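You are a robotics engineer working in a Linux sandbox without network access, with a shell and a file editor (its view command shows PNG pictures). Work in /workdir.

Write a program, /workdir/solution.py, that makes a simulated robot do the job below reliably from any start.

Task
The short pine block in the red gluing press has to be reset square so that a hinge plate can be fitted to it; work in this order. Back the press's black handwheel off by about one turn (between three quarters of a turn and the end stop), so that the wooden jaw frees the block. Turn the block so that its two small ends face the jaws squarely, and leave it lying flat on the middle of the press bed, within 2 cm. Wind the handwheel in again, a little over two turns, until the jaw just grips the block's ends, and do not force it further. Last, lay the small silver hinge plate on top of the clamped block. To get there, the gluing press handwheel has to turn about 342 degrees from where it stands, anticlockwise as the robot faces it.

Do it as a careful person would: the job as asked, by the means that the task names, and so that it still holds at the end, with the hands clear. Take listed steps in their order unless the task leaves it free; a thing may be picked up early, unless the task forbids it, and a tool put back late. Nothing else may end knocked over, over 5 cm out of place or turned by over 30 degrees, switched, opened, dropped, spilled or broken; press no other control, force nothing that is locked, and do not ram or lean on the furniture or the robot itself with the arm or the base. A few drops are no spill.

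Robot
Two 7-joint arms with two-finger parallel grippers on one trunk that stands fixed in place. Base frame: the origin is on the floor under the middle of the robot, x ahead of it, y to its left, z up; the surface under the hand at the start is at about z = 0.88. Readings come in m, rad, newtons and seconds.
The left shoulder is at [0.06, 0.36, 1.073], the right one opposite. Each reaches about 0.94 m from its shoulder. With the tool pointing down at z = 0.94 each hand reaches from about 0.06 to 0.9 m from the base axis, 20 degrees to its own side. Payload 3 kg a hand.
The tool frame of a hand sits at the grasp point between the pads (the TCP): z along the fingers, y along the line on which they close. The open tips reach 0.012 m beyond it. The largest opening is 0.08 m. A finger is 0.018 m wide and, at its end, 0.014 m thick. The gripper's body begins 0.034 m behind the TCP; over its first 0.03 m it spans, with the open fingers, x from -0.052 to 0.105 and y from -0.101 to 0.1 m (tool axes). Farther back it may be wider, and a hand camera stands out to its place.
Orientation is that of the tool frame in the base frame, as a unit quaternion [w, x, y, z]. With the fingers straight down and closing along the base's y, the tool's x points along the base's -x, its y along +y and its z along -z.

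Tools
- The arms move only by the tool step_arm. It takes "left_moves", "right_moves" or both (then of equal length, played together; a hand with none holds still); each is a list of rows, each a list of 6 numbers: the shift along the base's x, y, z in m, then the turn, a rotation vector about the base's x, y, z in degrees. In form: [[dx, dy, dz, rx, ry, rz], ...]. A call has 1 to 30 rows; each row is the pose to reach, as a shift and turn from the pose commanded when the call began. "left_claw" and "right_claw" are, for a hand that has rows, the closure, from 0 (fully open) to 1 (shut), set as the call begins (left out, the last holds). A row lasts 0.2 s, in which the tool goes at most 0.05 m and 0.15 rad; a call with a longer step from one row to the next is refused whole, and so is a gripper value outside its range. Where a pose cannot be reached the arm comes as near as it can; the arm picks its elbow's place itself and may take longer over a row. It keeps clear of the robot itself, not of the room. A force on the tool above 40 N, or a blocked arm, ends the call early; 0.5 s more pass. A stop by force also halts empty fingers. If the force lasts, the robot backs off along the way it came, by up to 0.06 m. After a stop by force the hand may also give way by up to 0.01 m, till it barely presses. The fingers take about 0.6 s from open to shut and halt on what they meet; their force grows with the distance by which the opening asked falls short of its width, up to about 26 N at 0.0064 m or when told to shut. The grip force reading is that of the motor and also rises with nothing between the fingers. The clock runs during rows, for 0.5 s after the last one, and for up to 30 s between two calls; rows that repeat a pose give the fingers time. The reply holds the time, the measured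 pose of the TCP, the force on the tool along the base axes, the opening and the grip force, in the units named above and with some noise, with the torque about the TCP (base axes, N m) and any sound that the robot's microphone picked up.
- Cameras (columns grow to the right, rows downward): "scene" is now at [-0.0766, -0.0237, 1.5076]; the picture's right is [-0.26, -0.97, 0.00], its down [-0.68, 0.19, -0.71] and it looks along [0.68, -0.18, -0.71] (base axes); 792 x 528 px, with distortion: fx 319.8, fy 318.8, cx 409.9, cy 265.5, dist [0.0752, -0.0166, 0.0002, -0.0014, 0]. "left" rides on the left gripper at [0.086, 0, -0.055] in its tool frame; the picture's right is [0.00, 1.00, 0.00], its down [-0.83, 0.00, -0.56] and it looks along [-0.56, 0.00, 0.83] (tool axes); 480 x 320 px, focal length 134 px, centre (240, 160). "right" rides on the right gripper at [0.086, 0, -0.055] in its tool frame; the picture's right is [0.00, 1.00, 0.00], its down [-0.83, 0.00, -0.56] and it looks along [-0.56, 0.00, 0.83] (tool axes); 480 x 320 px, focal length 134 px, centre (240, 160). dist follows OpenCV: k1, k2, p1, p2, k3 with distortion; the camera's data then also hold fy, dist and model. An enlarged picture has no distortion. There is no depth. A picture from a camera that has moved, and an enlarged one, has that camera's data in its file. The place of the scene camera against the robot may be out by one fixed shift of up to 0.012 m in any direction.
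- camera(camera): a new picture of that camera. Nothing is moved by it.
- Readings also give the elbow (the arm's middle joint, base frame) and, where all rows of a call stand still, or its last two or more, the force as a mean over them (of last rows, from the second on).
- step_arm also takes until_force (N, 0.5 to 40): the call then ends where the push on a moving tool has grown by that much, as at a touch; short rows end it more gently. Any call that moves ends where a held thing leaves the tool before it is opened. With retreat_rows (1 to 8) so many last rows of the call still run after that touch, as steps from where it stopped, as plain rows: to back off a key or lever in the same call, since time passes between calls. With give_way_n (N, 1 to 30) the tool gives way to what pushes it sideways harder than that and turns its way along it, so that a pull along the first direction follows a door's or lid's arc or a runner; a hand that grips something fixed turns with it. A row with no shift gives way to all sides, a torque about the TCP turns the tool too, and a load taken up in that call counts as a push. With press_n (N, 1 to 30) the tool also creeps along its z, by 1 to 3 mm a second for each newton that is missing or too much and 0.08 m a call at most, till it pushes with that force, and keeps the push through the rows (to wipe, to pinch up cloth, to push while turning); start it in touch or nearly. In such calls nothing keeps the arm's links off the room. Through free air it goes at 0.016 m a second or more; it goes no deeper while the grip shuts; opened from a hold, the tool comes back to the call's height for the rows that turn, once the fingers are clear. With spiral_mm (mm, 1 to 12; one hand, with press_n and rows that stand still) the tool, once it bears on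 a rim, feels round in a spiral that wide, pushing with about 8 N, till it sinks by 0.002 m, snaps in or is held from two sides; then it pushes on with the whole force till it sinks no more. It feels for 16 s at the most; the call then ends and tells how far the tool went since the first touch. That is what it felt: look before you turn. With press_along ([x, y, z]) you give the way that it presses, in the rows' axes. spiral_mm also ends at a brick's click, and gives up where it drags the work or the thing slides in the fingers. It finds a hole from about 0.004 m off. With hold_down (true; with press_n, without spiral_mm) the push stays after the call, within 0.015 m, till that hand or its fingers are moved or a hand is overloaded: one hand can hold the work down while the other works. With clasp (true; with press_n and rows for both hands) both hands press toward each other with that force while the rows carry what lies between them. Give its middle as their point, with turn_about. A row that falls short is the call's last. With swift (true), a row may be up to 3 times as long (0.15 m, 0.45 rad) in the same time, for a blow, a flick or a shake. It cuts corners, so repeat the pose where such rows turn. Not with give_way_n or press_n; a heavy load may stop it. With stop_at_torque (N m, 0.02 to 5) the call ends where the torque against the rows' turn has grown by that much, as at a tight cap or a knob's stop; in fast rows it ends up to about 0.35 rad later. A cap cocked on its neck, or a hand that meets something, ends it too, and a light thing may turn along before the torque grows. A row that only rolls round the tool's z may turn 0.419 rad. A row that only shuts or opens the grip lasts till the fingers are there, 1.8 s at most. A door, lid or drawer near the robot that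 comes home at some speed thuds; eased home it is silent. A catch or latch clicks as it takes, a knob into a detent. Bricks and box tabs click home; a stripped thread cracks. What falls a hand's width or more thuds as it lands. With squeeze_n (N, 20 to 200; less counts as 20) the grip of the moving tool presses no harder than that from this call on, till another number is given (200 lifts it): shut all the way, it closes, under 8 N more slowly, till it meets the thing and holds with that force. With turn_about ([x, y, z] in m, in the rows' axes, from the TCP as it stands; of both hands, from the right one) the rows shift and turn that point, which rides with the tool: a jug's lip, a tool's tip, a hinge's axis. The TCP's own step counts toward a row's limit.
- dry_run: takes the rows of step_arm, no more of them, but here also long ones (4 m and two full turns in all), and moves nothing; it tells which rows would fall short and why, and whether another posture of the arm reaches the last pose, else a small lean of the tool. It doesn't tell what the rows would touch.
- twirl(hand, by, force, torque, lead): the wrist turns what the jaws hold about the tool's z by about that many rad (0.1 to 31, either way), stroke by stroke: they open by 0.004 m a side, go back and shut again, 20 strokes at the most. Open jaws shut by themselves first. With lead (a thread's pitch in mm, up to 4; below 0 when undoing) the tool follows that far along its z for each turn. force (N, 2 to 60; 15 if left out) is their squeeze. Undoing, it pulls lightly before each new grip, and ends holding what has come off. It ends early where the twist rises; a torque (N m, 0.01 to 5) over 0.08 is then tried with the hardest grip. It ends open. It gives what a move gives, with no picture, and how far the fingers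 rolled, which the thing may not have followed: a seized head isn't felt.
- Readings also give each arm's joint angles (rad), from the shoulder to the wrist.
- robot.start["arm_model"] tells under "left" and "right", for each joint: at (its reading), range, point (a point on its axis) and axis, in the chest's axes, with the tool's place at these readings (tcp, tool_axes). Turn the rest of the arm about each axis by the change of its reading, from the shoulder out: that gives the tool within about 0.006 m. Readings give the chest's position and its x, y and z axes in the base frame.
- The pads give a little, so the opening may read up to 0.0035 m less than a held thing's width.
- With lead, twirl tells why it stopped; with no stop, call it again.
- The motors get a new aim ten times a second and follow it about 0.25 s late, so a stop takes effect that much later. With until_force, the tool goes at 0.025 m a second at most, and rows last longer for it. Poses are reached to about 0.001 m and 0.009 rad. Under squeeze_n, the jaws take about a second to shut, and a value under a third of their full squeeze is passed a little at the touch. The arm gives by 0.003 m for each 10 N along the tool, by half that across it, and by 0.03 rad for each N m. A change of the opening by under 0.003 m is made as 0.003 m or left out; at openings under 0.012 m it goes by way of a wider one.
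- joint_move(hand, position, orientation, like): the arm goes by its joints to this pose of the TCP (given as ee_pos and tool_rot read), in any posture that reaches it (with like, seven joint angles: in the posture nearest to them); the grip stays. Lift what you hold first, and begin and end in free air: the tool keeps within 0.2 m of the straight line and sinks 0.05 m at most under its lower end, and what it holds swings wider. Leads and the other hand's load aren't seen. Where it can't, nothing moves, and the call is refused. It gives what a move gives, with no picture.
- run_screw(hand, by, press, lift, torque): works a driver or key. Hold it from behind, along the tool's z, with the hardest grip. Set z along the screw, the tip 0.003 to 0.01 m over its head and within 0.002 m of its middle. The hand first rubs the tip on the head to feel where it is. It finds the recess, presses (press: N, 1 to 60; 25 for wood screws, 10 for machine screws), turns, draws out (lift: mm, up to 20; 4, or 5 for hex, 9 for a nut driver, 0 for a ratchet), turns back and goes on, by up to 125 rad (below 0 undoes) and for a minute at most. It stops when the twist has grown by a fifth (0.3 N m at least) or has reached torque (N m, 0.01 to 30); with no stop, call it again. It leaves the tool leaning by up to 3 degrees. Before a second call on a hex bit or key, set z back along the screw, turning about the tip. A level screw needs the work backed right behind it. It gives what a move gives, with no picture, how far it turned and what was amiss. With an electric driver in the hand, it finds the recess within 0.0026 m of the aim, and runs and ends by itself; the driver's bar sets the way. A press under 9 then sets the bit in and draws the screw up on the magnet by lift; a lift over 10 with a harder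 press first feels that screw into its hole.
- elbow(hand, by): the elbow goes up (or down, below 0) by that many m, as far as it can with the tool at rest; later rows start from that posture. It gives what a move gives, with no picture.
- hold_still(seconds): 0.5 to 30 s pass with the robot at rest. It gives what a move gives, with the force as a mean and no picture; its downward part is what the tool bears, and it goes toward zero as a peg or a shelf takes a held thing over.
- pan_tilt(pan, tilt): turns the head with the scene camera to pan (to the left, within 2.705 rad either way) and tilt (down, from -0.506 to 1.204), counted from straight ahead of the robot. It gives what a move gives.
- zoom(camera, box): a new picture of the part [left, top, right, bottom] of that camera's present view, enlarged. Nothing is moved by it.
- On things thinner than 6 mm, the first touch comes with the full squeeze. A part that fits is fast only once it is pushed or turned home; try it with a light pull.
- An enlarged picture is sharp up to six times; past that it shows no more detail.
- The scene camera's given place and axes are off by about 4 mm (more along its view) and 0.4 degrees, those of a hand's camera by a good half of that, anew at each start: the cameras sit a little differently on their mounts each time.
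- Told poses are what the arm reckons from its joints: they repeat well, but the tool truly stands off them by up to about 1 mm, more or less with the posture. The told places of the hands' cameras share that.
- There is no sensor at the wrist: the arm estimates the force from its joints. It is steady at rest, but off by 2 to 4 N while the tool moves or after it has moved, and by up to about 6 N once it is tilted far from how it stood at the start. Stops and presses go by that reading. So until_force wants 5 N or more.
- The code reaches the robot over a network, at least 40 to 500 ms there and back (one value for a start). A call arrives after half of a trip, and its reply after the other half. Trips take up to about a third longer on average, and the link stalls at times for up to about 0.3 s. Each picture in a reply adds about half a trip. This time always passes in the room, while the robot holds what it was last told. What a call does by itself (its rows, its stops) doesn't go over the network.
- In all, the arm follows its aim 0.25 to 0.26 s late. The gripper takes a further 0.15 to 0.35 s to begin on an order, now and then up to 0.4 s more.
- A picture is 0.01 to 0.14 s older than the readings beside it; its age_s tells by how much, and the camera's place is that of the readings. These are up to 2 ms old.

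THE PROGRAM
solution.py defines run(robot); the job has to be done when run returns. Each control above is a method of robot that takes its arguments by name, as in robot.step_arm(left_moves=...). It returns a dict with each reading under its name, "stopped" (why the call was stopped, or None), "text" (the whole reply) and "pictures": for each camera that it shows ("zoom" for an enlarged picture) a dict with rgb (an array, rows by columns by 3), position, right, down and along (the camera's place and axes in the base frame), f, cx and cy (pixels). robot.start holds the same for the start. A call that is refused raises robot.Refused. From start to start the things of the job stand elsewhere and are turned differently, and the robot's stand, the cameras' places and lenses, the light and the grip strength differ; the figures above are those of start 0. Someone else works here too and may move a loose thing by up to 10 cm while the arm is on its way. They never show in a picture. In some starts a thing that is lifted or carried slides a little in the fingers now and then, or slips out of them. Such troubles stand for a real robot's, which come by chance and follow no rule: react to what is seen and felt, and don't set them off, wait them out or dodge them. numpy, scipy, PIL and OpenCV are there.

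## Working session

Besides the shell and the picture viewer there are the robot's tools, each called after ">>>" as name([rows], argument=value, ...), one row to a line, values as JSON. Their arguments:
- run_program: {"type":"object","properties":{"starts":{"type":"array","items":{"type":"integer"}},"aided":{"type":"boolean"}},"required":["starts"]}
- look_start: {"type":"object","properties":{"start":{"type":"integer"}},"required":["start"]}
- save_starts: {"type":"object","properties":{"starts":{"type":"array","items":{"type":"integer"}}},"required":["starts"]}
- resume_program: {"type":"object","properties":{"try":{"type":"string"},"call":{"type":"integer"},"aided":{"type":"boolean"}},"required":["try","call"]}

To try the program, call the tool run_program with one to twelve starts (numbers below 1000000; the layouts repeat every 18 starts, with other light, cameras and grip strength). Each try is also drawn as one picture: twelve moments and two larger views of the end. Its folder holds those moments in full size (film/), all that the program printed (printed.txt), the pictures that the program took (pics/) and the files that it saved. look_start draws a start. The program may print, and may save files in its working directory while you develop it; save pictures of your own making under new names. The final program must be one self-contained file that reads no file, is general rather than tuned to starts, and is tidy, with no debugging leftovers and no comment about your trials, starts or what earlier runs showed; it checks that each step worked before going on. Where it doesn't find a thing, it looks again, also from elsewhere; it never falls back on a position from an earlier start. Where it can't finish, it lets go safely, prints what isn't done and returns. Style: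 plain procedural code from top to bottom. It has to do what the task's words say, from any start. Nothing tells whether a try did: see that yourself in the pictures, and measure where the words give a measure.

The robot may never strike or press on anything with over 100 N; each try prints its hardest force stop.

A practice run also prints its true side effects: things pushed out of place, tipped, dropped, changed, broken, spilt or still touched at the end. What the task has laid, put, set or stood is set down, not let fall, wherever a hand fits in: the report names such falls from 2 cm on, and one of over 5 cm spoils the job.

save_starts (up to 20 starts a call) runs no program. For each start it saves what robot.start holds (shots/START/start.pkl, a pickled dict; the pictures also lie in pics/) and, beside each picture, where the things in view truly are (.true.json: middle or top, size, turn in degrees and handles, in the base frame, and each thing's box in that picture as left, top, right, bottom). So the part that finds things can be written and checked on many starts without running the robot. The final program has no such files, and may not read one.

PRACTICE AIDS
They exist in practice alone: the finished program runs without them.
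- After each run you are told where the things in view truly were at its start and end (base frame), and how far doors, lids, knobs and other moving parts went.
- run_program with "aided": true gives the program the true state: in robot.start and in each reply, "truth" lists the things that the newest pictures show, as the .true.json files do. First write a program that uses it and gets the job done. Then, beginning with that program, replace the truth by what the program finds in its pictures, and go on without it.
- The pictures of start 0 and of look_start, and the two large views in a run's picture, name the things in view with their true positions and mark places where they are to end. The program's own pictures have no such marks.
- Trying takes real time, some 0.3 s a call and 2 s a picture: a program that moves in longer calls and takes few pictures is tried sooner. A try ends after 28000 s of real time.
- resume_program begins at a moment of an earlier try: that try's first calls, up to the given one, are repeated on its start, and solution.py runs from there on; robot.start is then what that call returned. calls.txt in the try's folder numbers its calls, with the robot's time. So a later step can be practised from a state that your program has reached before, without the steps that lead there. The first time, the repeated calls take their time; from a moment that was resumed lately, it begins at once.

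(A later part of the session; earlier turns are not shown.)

```bash
cd /workdir && wc -l master.py && sed -n 1,330p master.py
```

```text
921 master.py
"""Resets the pine block square in the gluing press and lays the hinge plate on it.

One hand works at a time and looks with its own camera: the left, or the right for things that lie
to the right of the press. Viewpoints, postures and the wrist's range are the left's, and are mirrored.
Once the press is found, all places are in its frame: the origin on the bench under the middle of
the bed, x along the screw toward the fixed jaw, z up. Lengths are in m. A pose is (x, y, z, yaw),
a part is (x0, x1, y0, y1, z0, z1), and a box is a part's middle, size and yaw where it stands.
Angles of the handwheel are in degrees, clockwise from the top as the robot faces it.
"""
import itertools

import cv2
import numpy as np
from numpy.linalg import norm
from scipy.optimize import least_squares
from scipy.spatial.transform import Rotation

# The press.
BENCH_HEIGHT = 0.88
BED = 0.02
BLOCK_TOP = 0.052
PIVOT = np.array([-0.2825, 0.0, 0.07])
CRANK = 0.045
JAW_PER_DEGREE = 0.01 / 360
JAW_AT_GRIP = 0.025
BACK_OFF = 342
LOBBY = PIVOT + [-0.06, 0.05, 0.1]  # beside the wheel, where the hand can roll freely

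# Things to look for: their parts, their tint against the bench (log red/green, log green/blue) and how far it
# may stray, the fineness of the search, and the yaws tried.
# A grip is (x, y, height of the finger tips, yaw, leeway in yaw, cost), with angles in degrees.
PRESS = dict(name="press", tints=[(0.6, -0.12)], stray=0.35, cell=0.005, yaws=range(-30, 31, 3), sure=0.4,
             parts=[(-0.142, 0.127, -0.0845, 0.0845, 0, 0.018), (-0.142, -0.114, -0.039, 0.039, BED, 0.074),
                    (0.0585, 0.0965, -0.0695, 0.0695, BED, 0.082)])
JAW = dict(name="jaw", tints=[(0, 0.02)], stray=0.15, cell=0.0015, yaws=[0], sure=0.6,
           parts=[(-0.0783, -0.0588, -0.0645, 0.0645, BED, 0.061)])
CORK = dict(name="cork block", tints=[(0.16, 0.11)], stray=0.12, cell=0.003, yaws=range(-90, 90, 5), sure=0.6,
            parts=[(-0.056, 0.056, -0.033, 0.033, 0, 0.032)])
BLOCK = dict(name="block", tints=[(0, 0.02)], stray=0.15, cell=0.002, yaws=range(-90, 90, 5), sure=0.65,
             parts=[(-0.045, 0.045, -0.022, 0.022, 0, 0.032)], grips=[(0, 0, 0.0225, 0, 0, 0)], spare=0.02)
PLATE = dict(name="hinge plate", tints=[(-0.09, -0.14), (-0.17, -0.22), (-0.25, -0.27)], stray=0.14, cell=0.0015,
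             yaws=range(-180, 180, 8), sure=0.4,
             parts=[(-0.021, 0.021, -0.0075, 0.0075, 0, 0.01), (-0.0125, 0.0065, -0.025, 0.025, 0, 0.003)],
             grips=[(0, 0, 0.001, 90, 45, 0), (-0.003, 0, 0.001, 0, 45, 8), (0, 0, 0.0045, 0, 20, 12),
                    (-0.014, 0, 0.0045, 0, 20, 25), (0.014, 0, 0.0045, 0, 20, 25),
                    (-0.003, -0.021, 0.001, 90, 10, 40), (-0.003, 0.021, 0.001, 90, 10, 40)], spare=0.011)

# What is fixed to the bench round the press: first what things can lie on, then the rest.
SUPPORTS = [(-0.2625, 0.35, -0.9, 0.9, -0.04, 0), (-0.1425, 0.1275, -0.085, 0.085, 0, BED)]
FIXTURES = [
    (-0.143, -0.112, -0.04, 0.04, 0, 0.078), (0.0575, 0.0975, -0.07, 0.07, 0, 0.084),  # nut, fixed jaw
    (-0.28, -0.14, -0.008, 0.008, 0.062, 0.078), (-0.115, -0.052, -0.009, 0.009, 0.035, 0.053),  # screw, push rod
    (-0.352, -0.275, -0.056, 0.056, 0.014, 0.126),  # handwheel
    (-0.102, -0.084, -0.08, 0.08, 0, 0.026), (0.104, 0.122, -0.08, 0.08, 0, 0.026),  # bolts
    (0.163, 0.35, -0.1, 0.5, 0.18, 0.7), (0.143, 0.18, 0.018, 0.045, 0.117, 0.143),  # compressor: panel, relief pull
    (0.146, 0.2, 0.228, 0.285, 0.045, 0.065),  # drain valve
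    (0.155, 0.3, 0.227, 0.253, 0, 0.008), (0.18, 0.3, 0.225, 0.255, 0, 0.06),  # left foot
    (0.155, 0.3, 0.0, 0.06, 0, 0.008), (0.18, 0.3, 0.0, 0.06, 0, 0.06),  # right foot
    (-0.163, 0.103, 0.302, 0.64, 0, 0.01), (-0.134, 0.07, 0.33, 0.61, 0, 0.087),  # lidded box
    (-0.1, -0.085, 0.332, 0.346, 0, 0.104), (0.03, 0.18, -0.46, -0.3, 0, 0.12),  # its screw, glue pot
    (-0.02, 0.19, -0.135, -0.09, 0, 0.015), (-0.022, 0.0, -0.7, -0.11, 0, 0.018),  # air pipe
    (0.16, 0.2, -0.11, -0.07, 0, 0.2)]
TANK = (0.1695, 0.3155, -0.05, 0.35, 0.044, 0.19)
TANK_AXIS, TANK_RADIUS = (0.2425, 0.117), 0.073

# The hand in the tool frame: body, rear box, camera and wrist; and one finger, from its pad outward.
HAND = [(-0.023, 0.023, -0.102, 0.102, -0.11, -0.034), (-0.052, -0.02, -0.017, 0.017, -0.085, -0.044),
        (0.02, 0.105, -0.015, 0.015, -0.095, -0.052), (-0.047, 0.047, -0.027, 0.027, -0.28, -0.1),
        (-0.027, 0.027, -0.047, 0.047, -0.28, -0.1), (-0.025, 0.025, -0.1, -0.04, -0.15, -0.11)]
FINGER = [(-0.009, 0.009, 0, 0.014, -0.012, 0.012), (-0.012, 0.012, 0.008, 0.027, -0.034, -0.018)]
SIDES = {"left": 1, "right": -1}
WRIST_MIDDLE, WRIST_REACH = np.radians([-77.5, 137.5])
DOWN_POSTURE = np.array([0.3, -0.5, 0.2, 2.3, 0.1, 1.4, 0.45])
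CRANK_POSTURE = np.array([1.0, 0.4, 0.6, 2.4, -1.6, 1.7, -0.4])
PARKED_POSTURE = np.array([1.7, -0.1, -1.1, 2.0, 0.0, 1.3, 0.5])
READY_PLACES = np.array([(0.42, 0.35, 1.2), (0.45, 0.42, 1.22)])
PARKED_PLACES = np.array([(0.42, 0.6, 1.25), (0.48, 0.5, 1.23)])
CRUISE = 0.18
HOVER = 0.08

# Viewpoints: the tool's place and yaw, and the middle and reach of the area searched from there.
PRESS_VIEWS = [((-0.02, 0.02, 0.18), -90, (0, 0), (0.15, 0.1)), ((-0.01, 0, 0.2), 0, (-0.02, 0), (0.13, 0.14)),
               ((-0.02, 0, 0.2), -180, (0, 0), (0.13, 0.14))]
SIDE_VIEWS = [((-0.04, 0.17, 0.24), -90, (-0.03, 0.2), (0.24, 0.13)), ((0.02, 0.2, 0.22), 0, (0.05, 0.22), (0.17, 0.16)),
              ((-0.15, 0.14, 0.22), 0, (-0.15, 0.16), (0.13, 0.22))]
WIDE, CLOSE, HUB = [90, 0, 390, 200], [150, 100, 330, 220], [150, 135, 330, 255]


# Geometry

def spin(yaw):
    c, s = np.cos(yaw), np.sin(yaw)
    return np.array([[c, -s, 0], [s, c, 0], [0, 0, 1]])


def wrapped(angle, period):
    return (angle + period / 2) % period - period / 2


def placed(parts, pose=(0, 0, 0, 0)):
    """The boxes of these parts at a pose."""
    parts = np.reshape(parts, (-1, 3, 2))
    middles = parts.mean(2) @ spin(pose[3]).T + pose[:3]
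    return np.c_[middles, parts[..., 1] - parts[..., 0], np.full(len(parts), pose[3])]


def edge_marks(boxes, spacing):
    """Marks along the edges of boxes: the box's number, the place in it (-0.5 to 0.5) and the edge's axis."""
    marks = []
    for (number, box), axis in itertools.product(enumerate(boxes), range(3)):
        steps = np.linspace(-0.5, 0.5, 2 + int(box[3 + axis] / spacing))
        for mark in itertools.product(steps, (-0.5, 0.5), (-0.5, 0.5)):
            marks.append([number, *(mark[i - axis] for i in range(3)), *(i == axis for i in range(3))])
    return np.array(marks, float)


def edge_points(boxes, marks):
    """Where the marks lie, and the direction of the edge at each."""
    box = boxes[marks[:, 0].astype(int)]
    turn = Rotation.from_rotvec(box[:, 6:] * [0, 0, 1])
    return box[:, :3] + turn.apply(marks[:, 1:4] * box[:, 3:6]), turn.apply(marks[:, 4:])


def outline(boxes, spacing):
    return edge_points(boxes, edge_marks(boxes, spacing))[0]


def distance(points, boxes):
    """How far each point is from the nearest box."""
    beyond = [np.maximum(abs((points - box[:3]) @ spin(box[6])) - box[3:6] / 2, 0) for box in boxes]
    return norm(beyond, axis=-1).min(0)


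def hidden(eye, points, boxes):
    """Which points have a box between them and the eye."""
    blocked = np.zeros(points.shape[:-1], bool)
    for box in boxes:
        start, way = (eye - box[:3]) @ spin(box[6]), (points - eye) @ spin(box[6]) + 1e-12
        half = box[3:6] / 2 - 0.0004
        near, far = (-half - start) / way, (half - start) / way
        enter, leave = np.minimum(near, far).max(-1), np.maximum(near, far).min(-1)
        blocked |= (enter < leave) & (enter < 1) & (leave > 0)
    return blocked


def loose_boxes(job, things, without):
    known = [t for t in things if t is not without and t["name"] in job["poses"]]
    return np.concatenate([np.zeros((0, 7))] + [placed(t["parts"], job["poses"][t["name"]]) for t in known])


def surroundings(job, thing):
    """The boxes of all that is known to stand round a thing."""
    return np.r_[placed(SUPPORTS + FIXTURES), loose_boxes(job, (JAW, BLOCK, CORK), thing)]


# Moving

def downward(yaw, tilt=0.0):
    """The tool pointing down; with a tilt, the hand leans toward its camera."""
    return Rotation.from_euler("ZY", [yaw, np.pi - tilt])


def forward(roll):
    """The tool pointing along the screw, its camera rolled by so many degrees clockwise from the top."""
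    return Rotation.from_euler("YZ", [90, roll - 180], degrees=True)


def side(job):
    return SIDES[job["hand"]]


def wrist_yaw(job, yaw):
    return wrapped(yaw - side(job) * WRIST_MIDDLE, 2 * np.pi) + side(job) * WRIST_MIDDLE


def reading(job, name):
    return job["reply"][f"{job['hand']}_{name}"]


def in_base(job, places):
    return places @ spin(job["site"][3]).T + job["site"][:3]


def tool_pose(job):
    back = Rotation.from_matrix(spin(-job["site"][3]))
    turn = Rotation.from_quat(np.roll(reading(job, "tool_rot"), -1))
    return back.apply(reading(job, "ee_pos") - job["site"][:3]), back * turn


def between(waypoints, stride, swing=0.13):
    """Poses (place, turn) in short steps from the first waypoint through the others."""
    poses = []
    for (start, facing), (place, turn) in zip(waypoints, waypoints[1:]):
        shift, twist = place - start, (turn * facing.inv()).as_rotvec()
        count = 1 + int(max(norm(shift) / stride, norm(twist) / swing))
        poses += [(start + shift * k, Rotation.from_rotvec(twist * k) * facing) for k in np.linspace(0, 1, count + 1)[1:]]
    return poses


def move(job, waypoints, stride=0.04, **limits):
    """Takes the tool through the waypoints and tells whether it got to the last."""
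    poses, to_base = between([tool_pose(job)] + waypoints, stride), spin(job["site"][3])
    for first in range(0, len(poses), 28):
        start, facing = tool_pose(job)
        rows = [[*to_base @ (place - start), *to_base @ (turn * facing.inv()).as_rotvec(degrees=True)]
                for place, turn in poses[first:first + 28]]
        job["reply"] = job["robot"].step_arm(**{f"{job['hand']}_moves": np.array(rows + rows[-1:] * 2).tolist()}, **limits)
        place, turn = tool_pose(job)
        aim, aimed_turn = poses[first:first + 28][-1]
        if job["reply"]["stopped"] or norm(place - aim) > 0.01 or (turn * aimed_turn.inv()).magnitude() > 0.07:
            return False
    return True


def set_gap(job, gap):
    """Drives the fingers to an opening and returns the one that they reach."""
    hand, closure = job["hand"], float(1 - min(gap / 0.08, 1))
    job["reply"] = job["robot"].step_arm(**{f"{hand}_moves": [[0.0] * 6] * 4, f"{hand}_claw": closure})
    return reading(job, "finger_gap")


def swing_arm(job, base_places, turn, posture):
    """Changes the arm's posture, at the first of these places to which it finds a way."""
    orientation = np.roll((Rotation.from_matrix(spin(job["site"][3])) * turn).as_quat(), 1).tolist()
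    like = (posture * np.resize([side(job), 1], 7)).tolist()
    for place in base_places:
        try:
            job["reply"] = job["robot"].joint_move(hand=job["hand"], position=place.tolist(), orientation=orientation, like=like)
        except job["robot"].Refused:
            continue
        if not job["reply"]["stopped"]:
            return
    raise RuntimeError(f"the {job['hand']} arm found no way to its posture")


def travel(job, place, yaw, tilt=0.0):
    """Goes to a place with the tool down: up, over and down, turning only well away from the compressor."""
    start, facing = tool_pose(job)
    across = facing.apply([0, 1, 0])
    halfway = downward((wrist_yaw(job, np.arctan2(-across[0], across[1])) + yaw) / 2)
    turn = downward(yaw, tilt)
    up, over = (np.maximum(p, [-1, -1, CRUISE]) for p in (start, place))
    first, last = (np.minimum(p, [0, 1, 1]) for p in (up, over))
    return move(job, [(up, facing), (first, facing), ((first + last) / 2, halfway), (last, turn), (over, turn),
                      (np.array(place), turn)])


def feel_to(job, place, turn):
    """Moves slowly to a place, or till the tool touches something and gets no further; returns the way left."""
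    left = np.inf
    for _ in range(4):
        move(job, [(place, turn)], until_force=8)
        before, left = left, norm(tool_pose(job)[0] - place)
        if left < 0.002 or left > before - 0.002:
            break
    return left


def draw_back(job, by):
    place, turn = tool_pose(job)
    return move(job, [(place - turn.apply([0, 0, by]), turn)], stride=0.02)


# Seeing

def reframe(pic, site, trim):
    """A picture with its camera in the frame of a site, corrected by a shift and turn in the camera's own axes."""
    axes = np.stack([pic["right"], pic["down"], pic["along"]], 1)
    position = (pic["position"] + axes @ trim[:3] - site[:3]) @ spin(site[3])
    right, down, along = (axes @ Rotation.from_rotvec(trim[3:]).as_matrix()).T @ spin(site[3])
    return dict(pic, position=position, right=right, down=down, along=along)


def zoom(job, camera, box):
    return job["robot"].zoom(camera=camera, box=box)["pictures"]["zoom"]


def look(job, box):
    return reframe(zoom(job, job["hand"], box), job["site"], job["trim"])


def project(pic, points):
    """The pixel (column, row) of each point, and the m per pixel there."""
    offsets = points - pic["position"]
    scale = np.maximum(offsets @ pic["along"], 1e-3) / pic["f"]
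    pixels = np.stack([offsets @ pic["right"], offsets @ pic["down"]], -1) / scale[..., None]
    return pixels + [pic["cx"] - 0.5, pic["cy"] - 0.5], scale


def in_view(pic, points):
    pixels = project(pic, points)[0]
    return ((pixels > 2) & (pixels < np.array(pic["rgb"].shape[1::-1]) - 6)).all(-1)


def sample(image, pixels):
    return cv2.remap(image, pixels.astype(np.float32), None, cv2.INTER_LINEAR, borderMode=cv2.BORDER_REPLICATE)


def smoothed(pic):
    return cv2.GaussianBlur(pic["rgb"].astype(np.float32), (0, 0), 1.0)


def contrast_image(pic):
    """The picture with exposure and cast divided out, and colour weighed above brightness."""
    image = smoothed(pic)
    image /= np.median(image, (0, 1)) + 1
    return 2 * image - 1.2 * image.mean(2, keepdims=True)


def tint_image(pic):
    return -np.diff(np.log(smoothed(pic) + 12), axis=2)


def main_tint(pic):
    return np.median(tint_image(pic), (0, 1))


def plan_view(pic, thing, bench_tint, grid, others):
    """For each point of a level grid: how much the picture there has the thing's tint, and its colour slopes."""
    pixels, seen = project(pic, grid)[0], in_view(pic, grid) & ~hidden(pic["position"], grid, others)
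    strays = norm(sample(tint_image(pic), pixels)[:, :, None] - bench_tint - thing["tints"], axis=3).min(2)
    slopes = np.gradient(cv2.GaussianBlur(sample(contrast_image(pic), pixels), (0, 0), 0.8), axis=(1, 0))
    return np.float32(seen * np.exp(-(strays / thing["stray"]) ** 2)), [seen[..., None] * slope for slope in slopes]


def search(pic, thing, bench_tint, level, low, high, others=()):
    """The pose at this level, between low and high in x and y, where the top faces fit best; with its score."""
    cell, size = thing["cell"], np.abs(thing["parts"]).max()
    xs, ys = (np.arange(a - 1.3 * size, b + 1.3 * size, cell) for a, b in zip(low, high))
    grid = np.stack(np.meshgrid(xs, ys, [level]), -1)[:, :, 0]
```

```bash
cd /workdir && sed -n 330,960p master.py
```

```text
    grid = np.stack(np.meshgrid(xs, ys, [level]), -1)[:, :, 0]
    boxes, yaws = placed(thing["parts"]), np.radians(thing["yaws"])
    views = [plan_view(pic, thing, bench_tint, grid + [0, 0, box[2] + box[5] / 2], others) for box in boxes]

    allowed = ((grid[..., :2] >= low) & (grid[..., :2] <= high)).all(-1)
    promise = cv2.GaussianBlur(views[0][0], (0, 0), 0.4 * size / cell)[allowed]
    spots = grid[allowed][np.argsort(-promise)[:2000]]
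    cells, scores = np.float32((spots - grid[0, 0])[:, None, :2] / cell), np.zeros((len(yaws), len(spots)))
    steps = np.linspace(-0.42, 0.42, 8)
    inside, sides = list(itertools.product(steps, steps)), np.array(list(itertools.product((-0.5, 0.5), steps)))
    for (box, (alike, slopes)), (score, yaw) in itertools.product(zip(boxes, views), zip(scores, yaws)):
        axes = spin(yaw)[:2, :2].T

        def at(image, marks):
            return sample(image, cells + np.float32((box[:2] + marks * box[3:5]) @ axes / cell))

        edges = [np.tanh(norm(at(np.float32(x * slopes[0] + y * slopes[1]), marks), axis=2) / 0.08).mean(1)
                 for (x, y), marks in zip(axes, (sides, sides[:, ::-1]))]
        score += np.average(edges, 0, box[[4, 3]]) * at(alike, inside).mean(1) ** 2 / len(boxes)
    if len(others):
        scores *= distance(spots + [0, 0, 0.007], others) > 0.004
    turn, spot = np.unravel_index(scores.argmax(), scores.shape)
    return scores[turn, spot], np.r_[spots[spot], yaws[turn]]


def find_edges(pic, image, points, ways, reach):
    """The strongest edge near each point: its pixel, and its normal weighed by strength and in m per pixel."""
    pixels, scale = project(pic, points)
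    tangent = project(pic, points + 0.001 * ways)[0] - pixels
    normal = (tangent[:, ::-1] * [-1, 1] / (norm(tangent, axis=1, keepdims=True) + 1e-9))[:, None]
    steps = np.linspace(-1, 1, 33)
    line = pixels[:, None] + (np.maximum(reach / scale, 1.5)[:, None] * steps)[..., None] * normal
    slope = norm(sample(image, line + normal) - sample(image, line - normal), axis=2)
    peaks = np.zeros_like(slope)
    peaks[:, 1:-1] = slope[:, 1:-1] * (slope[:, 1:-1] >= np.maximum(slope[:, :-2], slope[:, 2:]))
    best = np.arange(len(points)), (peaks * np.exp(-steps ** 2)).argmax(1)
    return line[best], normal[:, 0] * (scale * np.minimum(peaks[best] / 0.3, 1))[:, None]


def fit_edges(model, guess, spread, reaches, spacing, screens):
    """The values for which the edges of the boxes lie on those in the pictures; model(values) gives both."""
    values = guess
    pics, boxes = model(values)
    images, marks = [contrast_image(pic) for pic in pics], edge_marks(boxes, spacing)

    def misfit(trial):
        trial_pics, trial_boxes = model(trial)
        trial_points = edge_points(trial_boxes, marks)[0]
        offsets = [((project(trial_pics[i], trial_points[mask])[0] - pixels) * normals).sum(1) / 0.0007
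                   for i, mask, pixels, normals in found]
        return np.concatenate(offsets + [(trial - guess) / spread])

    for reach in reaches:
        pics, boxes = model(values)
        points, ways = edge_points(boxes, marks)
        found = []
        for number, (pic, image) in enumerate(zip(pics, images)):
            seen = in_view(pic, points) & ~hidden(pic["position"], points, np.r_[boxes, screens])
            if seen.any():
                found.append((number, seen, *find_edges(pic, image, points[seen], ways[seen], reach)))
        values = least_squares(misfit, values, loss="cauchy", x_scale=spread, max_nfev=8).x
    return values


def refine(job, pic, thing, pose):
    """Fits a thing's edges from a rough pose, and remembers the result."""
    screens = np.r_[placed(PRESS["parts"]), loose_boxes(job, (JAW, BLOCK, CORK), thing)]
    x, y, yaw = fit_edges(lambda v: ([pic], placed(thing["parts"], (v[0], v[1], pose[2], v[2]))), pose[[0, 1, 3]],
                          np.array([0.005, 0.005, 0.15]), (0.003, 0.002, 0.0015), 0.002, screens)
    job["poses"][thing["name"]] = np.array([x, y, pose[2], yaw])
    return job["poses"][thing["name"]]


def locate(job, pic, thing, middle, reach):
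    """The pose of a loose thing in this area of a picture, on whatever it may lie; None if it isn't there."""
    finds = [(thing["sure"], None)]
    bearers = (BLOCK, CORK) if thing is PLATE else ()
    for support in np.r_[placed(SUPPORTS), loose_boxes(job, bearers, thing)]:
        half = abs(spin(support[6])) @ support[3:6] / 2
        low = np.maximum(np.subtract(middle, reach), (support[:3] - half)[:2] + 0.005)
        high = np.minimum(np.add(middle, reach), (support[:3] + half)[:2] - 0.005)
        if (high > low + 0.01).all():
            finds.append(search(pic, thing, job["tint"], support[2] + half[2], low, high, surroundings(job, thing)))
    pose = max(finds, key=lambda find: find[0])[1]
    note("  locate", thing["name"], [round(f[0], 2) for f in finds[1:]], None if pose is None else pose.round(4))  # DEV
    return None if pose is None else refine(job, pic, thing, pose)


def go_to_view(job, view):
    travel(job, np.multiply(view[0], [1, side(job), 1]), side(job) * np.radians(view[1]))


def find(job, thing, near):
    """Looks for a thing from one viewpoint after the other, first where it should be, then with the other hand."""
    for hand in sorted(SIDES, key=lambda hand: hand != job["hand"]):
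        use_hand(job, hand)
        mirror = np.array([1, side(job)])
        for view in sorted(PRESS_VIEWS + SIDE_VIEWS, key=lambda view: (abs(mirror * near - view[2]) > view[3]).any()):
            go_to_view(job, view)
            pic = look(job, WIDE)
            if thing is PLATE:
                locate(job, pic, CORK, mirror * view[2], view[3])
            pose = locate(job, pic, thing, mirror * view[2], view[3])
            if pose is not None:
                return pose
    raise RuntimeError(f"the {thing['name']} is nowhere to be seen")


def measure_jaw(job):
    """How far the wooden jaw is wound in from its end stop."""
    for view in PRESS_VIEWS:
        go_to_view(job, view)
        pic = look(job, WIDE)
        score, pose = search(pic, JAW, job["tint"], 0, (-0.003, -0.003), (0.033, 0.003))
        if score > JAW["sure"]:
            note("  jaw", round(score, 2), refine(job, pic, JAW, pose).round(4))  # DEV
            return refine(job, pic, JAW, pose)[0]
    raise RuntimeError("the wooden jaw is not to be seen")


# Where the press stands

def shifted_site(site, pose):
    return site + np.r_[spin(site[3]) @ pose[:3], pose[3]]


def survey(job):
    """Fits the place of the press and the mounting of the hand's camera together, from several views."""
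    shots = []
    for view in SIDE_VIEWS[1::-1] + PRESS_VIEWS[::-1]:
        go_to_view(job, view)
        shots.append(zoom(job, job["hand"], WIDE))
    job["tint"] = main_tint(shots[1])
    pics = [reframe(shot, job["site"], np.zeros(6)) for shot in shots[2:]]
    score, pose = max((search(pic, PRESS, job["tint"], 0, (-0.04, -0.04), (0.04, 0.04)) for pic in pics), key=lambda find: find[0])
    if score < PRESS["sure"]:
        raise RuntimeError(f"the {job['hand']} hand's camera doesn't show the press")
    site = shifted_site(job["site"], pose)

    def model(values):
        return [reframe(shot, np.insert(values[:3], 2, site[2]), values[3:]) for shot in shots], placed(PRESS["parts"])

    values = fit_edges(model, np.r_[site[[0, 1, 3]], np.zeros(6)], np.array([0.02, 0.02, 0.1] + [0.002] * 3 + [0.004] * 3),
                       (0.012, 0.009, 0.006, 0.004, 0.003, 0.002, 0.0015, 0.0015), 0.005, np.zeros((0, 7)))
    job["site"], job["trim"] = np.insert(values[:3], 2, site[2]), values[3:]
    note("site", job["site"].round(4), job["trim"].round(4), round(score, 2))  # DEV


def park(job):
    places, posture = (PARKED_PLACES, PARKED_POSTURE) if job["hand"] == "right" else (READY_PLACES, DOWN_POSTURE)
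    swing_arm(job, places * [1, side(job), 1], downward(0), posture)


def clear_hand(job):
    travel(job, (-0.15, 0.25 * side(job), 0.3), 0)


def use_hand(job, hand):
    if hand != job["hand"]:
        clear_hand(job)
        park(job)
        job["hand"] = hand
        swing_arm(job, READY_PLACES * [1, side(job), 1], downward(0), DOWN_POSTURE)
        survey(job)


def find_press(job):
    """Takes both arms out of the scene camera's way, finds the press with it, and looks closer with the left hand."""
    job["hand"] = "right"
    park(job)
    job["hand"] = "left"
    move(job, [(READY_PLACES[0] - job["site"][:3], downward(0))])
    for pan in (-0.1, 0.35, -0.55):
        job["robot"].pan_tilt(pan=pan, tilt=0.8)
        pic = reframe(zoom(job, "scene", [198, 132, 594, 396]), job["site"], np.zeros(6))
        middle = 0.6 * spin(pan)[:2, 0]
        score, pose = search(pic, PRESS, main_tint(pic), 0, middle - 0.3, middle + 0.3)
        note("scene", round(score, 2), pose.round(3))  # DEV
        if score > PRESS["sure"]:
            job["site"] = shifted_site(job["site"], pose)
            return survey(job)
    raise RuntimeError("the press is nowhere to be seen")


# Working the handwheel: the fingers cage the crank handle loosely and roll with it

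def handle_place(angle, depth=-0.06):
    return PIVOT + [depth, -CRANK * np.sin(np.radians(angle)), CRANK * np.cos(np.radians(angle))]


def wrist_roll(angle):
    """The roll that keeps the pads across the handle's path and the wrist in its range; it jumps twice a turn."""
    phase = (angle + 100) % 360 - 100
    return min(phase, 35) if phase < 45 else max(phase - 180, -120)


def roll_to(job, place, roll):
    camera_side = tool_pose(job)[1].apply([1, 0, 0])
    halfway = (np.degrees(np.arctan2(-camera_side[1], camera_side[2])) + roll) / 2
    if not (move(job, [(place, forward(halfway)), (place, forward(roll))]) and move(job, [(place, forward(roll))])):
        raise RuntimeError("the hand can't get round the crank handle")


def see_handle(job):
    """The angle at which the red handle stands before the black wheel."""
    ring = 0.01 * np.array([[0, np.cos(a), np.sin(a)] for a in np.arange(0, 2 * np.pi, 0.4)])
    for aside in (0, 0.03, -0.03):
        move(job, [(PIVOT + [-0.06, aside, 0.105], forward(0))])
        pic = look(job, HUB)
        shapes = np.zeros((180, *pic["rgb"].shape[:2]), np.uint8)
        for shape, angle in zip(shapes, range(0, 360, 2)):
            ends = project(pic, np.r_[ring + handle_place(angle, -0.006), ring + handle_place(angle, -0.068)])[0]
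            cv2.fillConvexPoly(shape, cv2.convexHull(ends.round().astype(np.int32)), 1)
        red = ((tint_image(pic) - job["tint"])[..., 0] > 0.4) & shapes.any(0)
        fits = (shapes & red).sum((1, 2)) / (shapes | red).sum((1, 2))
        note("  handle fit", 2 * fits.argmax(), fits.max().round(2))  # DEV
        if fits.max() > 0.5:
            return 2 * fits.argmax()
    raise RuntimeError("the crank handle is not to be seen")


def beside_handle(angle):
    """The tool pose from which the open fingers slide sideways over the handle, on the side toward the lobby."""
    place, turn = handle_place(angle), forward(wrist_roll(angle))
    slot = turn.apply([0.075, 0, 0])
    return place + slot * np.copysign(1, slot @ (LOBBY - place)), turn


def take_handle(job):
    use_hand(job, "left")
    travel(job, PIVOT + [0.1, 0.22, 0.25], 0)
    swing_arm(job, in_base(job, PIVOT + [[-0.055, 0.07, 0.17], [-0.03, 0.12, 0.2]]), forward(0), CRANK_POSTURE)
    set_gap(job, 0.08)
    job["angle"] = angle = see_handle(job)
    job["roll"] = wrist_roll(angle)
    set_gap(job, 0.05)
    roll_to(job, LOBBY, job["roll"])
    if not move(job, [beside_handle(angle)], stride=0.015) or feel_to(job, handle_place(angle), forward(job["roll"])) > 0.005:
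        raise RuntimeError("the fingers don't get round the crank handle")
    set_gap(job, 0.027)


def withdraw_from_handle(job):
    set_gap(job, 0.05)
    place, turn = beside_handle(job["angle"])
    move(job, [(place, turn), (LOBBY, turn)], stride=0.015)


def leave_handle(job):
    withdraw_from_handle(job)
    roll_to(job, LOBBY, 0)
    move(job, [(PIVOT + [-0.055, 0.07, 0.17], forward(0))])
    swing_arm(job, in_base(job, PIVOT + [[0.1, 0.22, 0.25], [0.13, 0.3, 0.25]]), downward(0), DOWN_POSTURE)


def crank(job, by):
    """Turns the wheel clockwise by so many degrees, and tells whether it went without a rise in force."""
    goal = job["angle"] + by
    while abs(goal - job["angle"]) > 0.1:
        stroke = np.clip(goal - job["angle"], -42, 42)
        angles = job["angle"] + np.linspace(0, stroke, 2 + int(abs(stroke) / 6.5))[1:]
        roll = wrist_roll(angles[0])
        if abs(roll - job["roll"]) > 90:
            set_gap(job, 0.05)
            roll_to(job, handle_place(job["angle"]), roll)
            set_gap(job, 0.027)
        angles = [angle for angle in angles if abs(wrist_roll(angle) - roll) < 90]
        went = move(job, [(handle_place(angle), forward(wrist_roll(angle))) for angle in angles], until_force=20)
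        job["angle"], job["roll"] = angles[-1], wrist_roll(angles[-1])
        if not went:
            _, y, z = tool_pose(job)[0] - PIVOT
            job["angle"] += wrapped(np.degrees(np.arctan2(-y, z)) - job["angle"], 360)
            note("crank stop", job["angle"], job["reply"]["stopped"])  # DEV
            return False
    return True


def crank_till_grip(job):
    """Winds in by small steps and stops as soon as the push on the handle rises over what friction takes."""
    pushes = []
    for _ in range(60):
        if not crank(job, 2.5):
            break
        along = spin(job["site"][3]) @ (handle_place(job["angle"] + 90) - handle_place(job["angle"] - 90)) / (2 * CRANK)
        pushes.append(abs(along @ job["reply"].get("left_mean force", reading(job, "ft_force"))))
        if len(pushes) > 3 and pushes[-1] > min(np.median(pushes[-7:-1]) + 4, 20):
            note("grip at", job["angle"], np.round(pushes, 1).tolist())  # DEV
            return True
    note("no grip", job["angle"], np.round(pushes, 1).tolist())  # DEV
    return False


# Picking up and setting down

def room_gauge(job, thing):
    """A function that tells the least room round the hand at some tool poses, for an opening of the fingers."""
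    boxes = surroundings(job, thing)
    corners, body, finger = outline(boxes, 1), outline(placed(HAND), 0.006), outline(placed(FINGER), 0.006)

    def room(poses, gap, level):
        least, pad = 0.005, finger + [0, gap / 2, 0]
        for place, turn in poses:
            fingers = np.maximum(turn.apply(np.r_[pad, pad * [1, -1, 1]]) + place, [-1, -1, level + 0.005])
            points = np.r_[fingers, turn.apply(body) + place]
            least = min(least, distance(points, boxes).min(), norm(points[:, ::2] - TANK_AXIS, axis=1).min() - TANK_RADIUS,
                        distance(turn.inv().apply(corners - place), placed(HAND)).min())
            if least <= 0:
                break
        return least

    return room


def tool_over(point, tilt):
    """The tool's place at which the lowest edge of the finger tips is level with a point."""
    return point + [0, 0, 0.012 * np.cos(tilt) + 0.009 * abs(np.sin(tilt))]


def way_in(place, turn):
    backs = [place - turn.apply([0, 0, back]) for back in (0, 0.02, 0.05, HOVER)]
    return [(back, turn) for back in backs + [np.r_[backs[-1][:2], CRUISE]]]


def plan_grip(job, thing, pose, grips):
    """The plainest grip that leaves the hand room and the camera a view: its place, yaw, tilt and opening; or None."""
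    options = []
    for x, y, height, turned, leeway, cost in grips:
        for flip, skew, tilt in itertools.product((0, 180), range(-leeway, leeway + 1, 5), range(-30, 31, 10)):
            yaw = wrist_yaw(job, pose[3] + np.radians(turned + flip + skew))
            tried = sum(abs(yaw - failed) < 0.3 for failed in job["failed yaws"])
            if abs(yaw - side(job) * WRIST_MIDDLE) <= WRIST_REACH:
                total = cost + min(abs(skew), 20) + abs(tilt) + abs(yaw) + 30 * tried
                options.append((total, x, y, height, yaw, np.radians(tilt)))
    room, boxes = room_gauge(job, thing), placed(thing["parts"], pose)
    shape, best_total, best = outline(boxes, 0.002), np.inf, None
    for total, x, y, height, yaw, tilt in sorted(options):
        if total >= best_total:
            break
        place, turn = tool_over(pose[:3] + spin(pose[3]) @ [x, y, height], tilt), downward(yaw, tilt)
        reached = abs((shape[shape[:, 2] > pose[2] + height] - place) @ spin(yaw))
        gap = 2 * reached[reached[:, 0] < 0.013, 1].max() + thing["spare"] if len(reached) else 0
        least = room(way_in(place, turn), gap, pose[2])
        eye = place + turn.apply([0.086, 0, -0.055 - HOVER])
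        total += 12000 * (0.005 - least) + 50 * hidden(eye, boxes[:1, :3], surroundings(job, thing))[0]
        if least > 0.001 and total < best_total:
            best_total, best = total, (place, yaw, tilt, gap)
    note("  grip", best and (round(best_total), best[0].round(4), np.degrees(best[1:3]).round(), round(best[3], 3)))  # DEV
    return best


def close_in(job, thing, pose, grips):
    """Brings the hand close over a thing, looking on the way; returns its pose and the grip, or None."""
    if side(job) * pose[1] < -0.08:
        use_hand(job, min(SIDES, key=lambda hand: hand == job["hand"]))
    for _ in range(4):
        grip = plan_grip(job, thing, pose, grips)
        if grip is None:
            return None
        place, yaw, tilt, gap = grip
        turn, planned = downward(yaw, tilt), pose
        if not travel(job, place - turn.apply([0, 0, HOVER]), yaw, tilt):
            break
        set_gap(job, gap)
        for back in (HOVER, 0.04):
            move(job, [(place + pose[:3] - planned[:3] - turn.apply([0, 0, back]), turn)], stride=0.015)
            pose = locate(job, look(job, CLOSE), thing, pose[:2], (0.025, 0.025))
            if pose is None or norm((pose - planned)[:3]) > 0.005 or abs(wrapped((pose - planned)[3], np.pi)) > 0.1:
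                break
        else:
            return pose, place + pose[:3] - planned[:3], yaw, tilt, gap
        move(job, [(place - turn.apply([0, 0, HOVER]), turn)])
        if pose is None:
            break
    job["failed yaws"].append(yaw)
    return None


def pick_up(job, thing, pose):
    """Grips a thing; returns its pose and the grip, or None with the hand free again."""
    grip = close_in(job, thing, pose, thing["grips"])
    if grip:
        pose, place, yaw, tilt, gap = grip
        if feel_to(job, place, downward(yaw, tilt)) < 0.003 and 0.012 < set_gap(job, 0) < gap - 0.003:
            note("  holds", reading(job, "finger_gap"), (tool_pose(job)[0] - place).round(4))  # DEV
            return pose, tool_pose(job)[0], yaw, tilt, gap
        note("  missed", reading(job, "finger_gap"), (tool_pose(job)[0] - place).round(4))  # DEV
        set_gap(job, gap)
        draw_back(job, HOVER)
        job["failed yaws"].append(yaw)
    return None


def holds_something(job):
    return reading(job, "finger_gap") > 0.01 and reading(job, "grasp_force") > 10


def set_down(job, lowest, gap):
    """Lowers what the hand holds till it bears, no lower than the given height of the tool, and lets go of it."""
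    if holds_something(job):
        place, turn = tool_pose(job)
        left = feel_to(job, np.r_[place[:2], min(lowest, place[2])], turn)
        note("  set down", round(left, 4), reading(job, "finger_gap"), reading(job, "ft_force"))  # DEV
    set_gap(job, max(gap, reading(job, "finger_gap") + 0.008))
    draw_back(job, HOVER)


def carry(job, route, lowest, gap):
    """Takes what the hand holds along a route and sets it down; if the hand is held up, back where it came from."""
    start = tool_pose(job)
    arrived = move(job, route[:1], stride=0.02) and move(job, route[1:], stride=0.02)
    note("  carried", arrived, job["reply"]["stopped"], reading(job, "finger_gap"), tool_pose(job)[0].round(3))  # DEV
    if not arrived and holds_something(job):
        poses = route[:1] + between(route, 0.02)
        reached = np.argmin([norm(place - tool_pose(job)[0]) for place, _ in poses])
        lowest = start[0][2] if move(job, poses[reached::-1] + [(start[0] + [0, 0, 0.004], start[1])]) else 0
    set_down(job, lowest, gap)


# The steps of the job

def back_off(job):
    """Winds the jaw back by the turn that the job gives, counted from where it stood at first."""
    jaw = measure_jaw(job)
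    goal = job.setdefault("open jaw", jaw - BACK_OFF * JAW_PER_DEGREE)
    for _ in range(3):
        take_handle(job)
        crank(job, (goal - jaw) / JAW_PER_DEGREE - 5)
        leave_handle(job)
        jaw = measure_jaw(job)
        if abs(jaw - goal) < 45 * JAW_PER_DEGREE:
            return
    raise RuntimeError("the jaw didn't go back as far as it should")


def lies_square(pose):
    return abs(pose[2] - BED) < 0.005 and abs(pose[1]) < 0.008 and abs(wrapped(pose[3], np.pi)) < np.radians(3)


def square_block(job):
    job["failed yaws"] = []
    for _ in range(8):
        pose = find(job, BLOCK, (0, 0))
        if lies_square(pose) and abs(pose[0]) < 0.015:
            return
        held = pick_up(job, BLOCK, pose)
        if held:
            pose, place, yaw, tilt, gap = held
            rest = place[2] - pose[2] + BED
            height = rest + (0.003 if pose[2] > BED / 2 else 0.07)
            square = downward(yaw - wrapped(pose[3], np.pi), tilt)
            carry(job, [(np.r_[place[:2], height], downward(yaw, tilt)), (np.array([0, 0, height]), square)], rest - 0.001, gap)
    raise RuntimeError("the block doesn't lie square on the middle of the bed")


def wind_in(job):
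    """Closes the jaw on the block; tells whether it then grips the block's ends."""
    for _ in range(3):
        free_turn = (JAW_AT_GRIP - measure_jaw(job)) / JAW_PER_DEGREE
        take_handle(job)
        if not crank(job, free_turn - 75):
            crank(job, -40)
        felt = crank_till_grip(job)
        leave_handle(job)
        closed = measure_jaw(job) > JAW_AT_GRIP - 0.002
        if not lies_square(find(job, BLOCK, (0, 0))):
            return False
        if felt and closed:
            return True
    return False


def plate_route(job, pose, place, yaw, tilt, gap, goal):
    """A low way for the gripped plate: out beside the press, and in between the jaws to above the goal."""
    room, turn, hold = room_gauge(job, PLATE), downward(yaw, tilt), place - pose[:3]
    outward, above = np.copysign(1, pose[1]), BLOCK_TOP + 0.012
    lane = outward * np.clip(abs(pose[1]), 0.125, 0.2)
    yaws = sorted(side(job) * np.radians(range(-210, 61, 15)), key=lambda end: abs(np.sin(end)) + 0.05 * abs(end - yaw))
    for height, end in itertools.product((0.045 if abs(pose[1]) > 0.1 else above, 0.1), yaws):
        lifted = place - turn.apply([0, 0, max(height - pose[2], 0.006) / np.cos(tilt)])
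        last, offset = downward(end, tilt), spin(end - yaw) @ hold
        route = [(lifted, turn), (np.array([lifted[0], outward * max(abs(lifted[1]), 0.125), lifted[2]]), turn),
                 (np.array([goal[0], lane, lifted[2]]), turn), (offset + [goal[0], lane, height], downward((yaw + end) / 2, tilt)),
                 (offset + [goal[0], lane, height], last), (offset + [goal[0], outward * 0.09, height], last),
                 (offset + [goal[0], outward * 0.07, max(height, above)], last), (offset + [*goal[:2], max(height, above)], last)]
        if room([(offset + goal, last)] + between(route, 0.025, 0.25), gap, BLOCK_TOP) > 0.003:
            note("  route", height, np.degrees(end).round())  # DEV
            return route
    return None


def drag_clear(job, pose):
    """Draws the plate toward open space with the shut fingers on its top, where there is no room to grip it."""
    touch = close_in(job, PLATE, pose, [(0, 0, 0.0105, 0, 90, 0)])
    if touch:
        pose, place, yaw, tilt, _ = touch
        turn, boxes, room = downward(yaw, tilt), surroundings(job, PLATE), room_gauge(job, PLATE)
        shape, best_space, best = outline(placed(PLATE["parts"], pose), 0.005), 0, None
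        for length, heading in itertools.product(np.arange(0.01, 0.05, 0.005), np.radians(range(0, 360, 15))):
            shift = spin(heading) @ [length, 0, 0]
            foot = pose[:3] + shift * (1 + 0.01 / length) - [0, 0, 0.001]
            points = np.maximum(np.r_[shape + shift / 2, shape + shift], [-1, -1, pose[2] + 0.005])
            space = distance((pose[:3] + shift)[None] + [0, 0, 0.1], np.r_[boxes, placed([TANK])])[0]
            space += distance(np.maximum(shape + shift, [-1, -1, pose[2] + 0.03]), boxes[2:]).min()
            if (space > best_space and distance(foot[None], boxes)[0] == 0 and distance(points, boxes).min() > 0
                    and room([(place + shift / 2, turn), (place + shift, turn)], 0, pose[2]) > 0.001):
                best_space, best = space, shift
        note("  drag", best)  # DEV
        if best is not None and feel_to(job, place, turn) < 0.003:
            move(job, [(place, turn), (place + best, turn)], stride=0.003, press_n=8)
            note("  dragged", (tool_pose(job)[0] - place).round(4), reading(job, "ft_force"), job["reply"]["stopped"])  # DEV
        draw_back(job, HOVER)


def lay_plate(job):
    goal, near = np.r_[job["poses"]["block"][:2], BLOCK_TOP], np.array([0, 0.2 * side(job)])
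    job["failed yaws"] = []
    for _ in range(12):
        pose = find(job, PLATE, near)
        if (abs(pose[:3] - goal) < [0.02, 0.01, 0.003]).all():
            return
        near = pose[:2]
        if plan_grip(job, PLATE, pose, PLATE["grips"]) is None:
            drag_clear(job, pose)
            continue
        held = pick_up(job, PLATE, pose)
        if held:
            pose, place, yaw, _, gap = held
            route = plate_route(job, *held, goal)
            if route is None:
                job["failed yaws"].append(yaw)
                set_down(job, place[2], gap)
                continue
            carry(job, route, place[2] - pose[2] + BLOCK_TOP - 0.001, gap)
            near = tool_pose(job)[0][:2]
    raise RuntimeError("the hinge plate doesn't lie on the block")


def let_go(job):
    """Frees the hand after a failure: off the crank, or down with what it holds, and away."""
    try:
        if tool_pose(job)[1].apply([0, 0, 1])[2] > -0.5:
            if norm((tool_pose(job)[0] - PIVOT)[1:]) < CRANK + 0.02:
                withdraw_from_handle(job)
        else:
            set_down(job, 0, 0.05)
    except job["robot"].Refused as refusal:
        print("The hand could not draw back:", refusal)


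def note(*a): print(*a, file=open("notes.txt", "a"))  # DEV
class Logged:  # DEV
    def __init__(self, robot): self.robot, self.n, self.f = robot, 0, open("log.txt", "w")  # DEV
    def __getattr__(self, name):  # DEV
        real = getattr(self.robot, name)  # DEV
        if name in ("start", "Refused"): return real  # DEV
        def call(**k):  # DEV
            import inspect  # DEV
            who = "<".join(f.function for f in inspect.stack()[1:5]); self.n += 1  # DEV
            try: r = real(**k)  # DEV
            except Exception as e: print(self.n, name, who, "REFUSED", e, file=self.f, flush=True); raise  # DEV
            extra = [l for l in r["text"].split("\n") if not l.startswith(("left", "right", "time", "chest", "head"))]  # DEV
            h = "right" if "right_moves" in k or k.get("hand") == "right" else "left"; last = np.round(k[h + "_moves"][-1], 4).tolist() if h + "_moves" in k else ""  # DEV
            print(self.n, name, who, last, "|", h[0], r.get(h + "_ee_pos"), "F", r.get(h + "_ft_force"), "gap", r.get(h + "_finger_gap"), r.get(h + "_grasp_force"), "q", r.get(h + "_joint angles"), "STOP" if r["stopped"] else "", extra if name != "zoom" else "", file=self.f, flush=True)  # DEV
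            return r  # DEV
        return call  # DEV


def run(robot):
    robot = Logged(robot)  # DEV
    np.set_printoptions(suppress=True, legacy="1.25")  # DEV
    job = dict(robot=robot, reply=robot.start, site=np.array([0, 0, BENCH_HEIGHT, 0]), trim=np.zeros(6), poses={})
    steps = ["back the handwheel off", "set the block square", "wind the handwheel in", "lay the hinge plate on the block"]
    done = 0
    try:
        find_press(job)
        for _ in range(3):
            done = 0
            back_off(job)
            done = 1
            square_block(job)
            done = 2
            if wind_in(job):
                break
        else:
            raise RuntimeError("the jaw doesn't grip the block's ends")
        done = 3
        lay_plate(job)
        clear_hand(job)
        print("Done: the block is clamped square, with the hinge plate on it.")
    except (RuntimeError, robot.Refused) as trouble:
        let_go(job)
        print(f"Not done: {'; '.join(steps[done:])}. Reason: {trouble}.")
```

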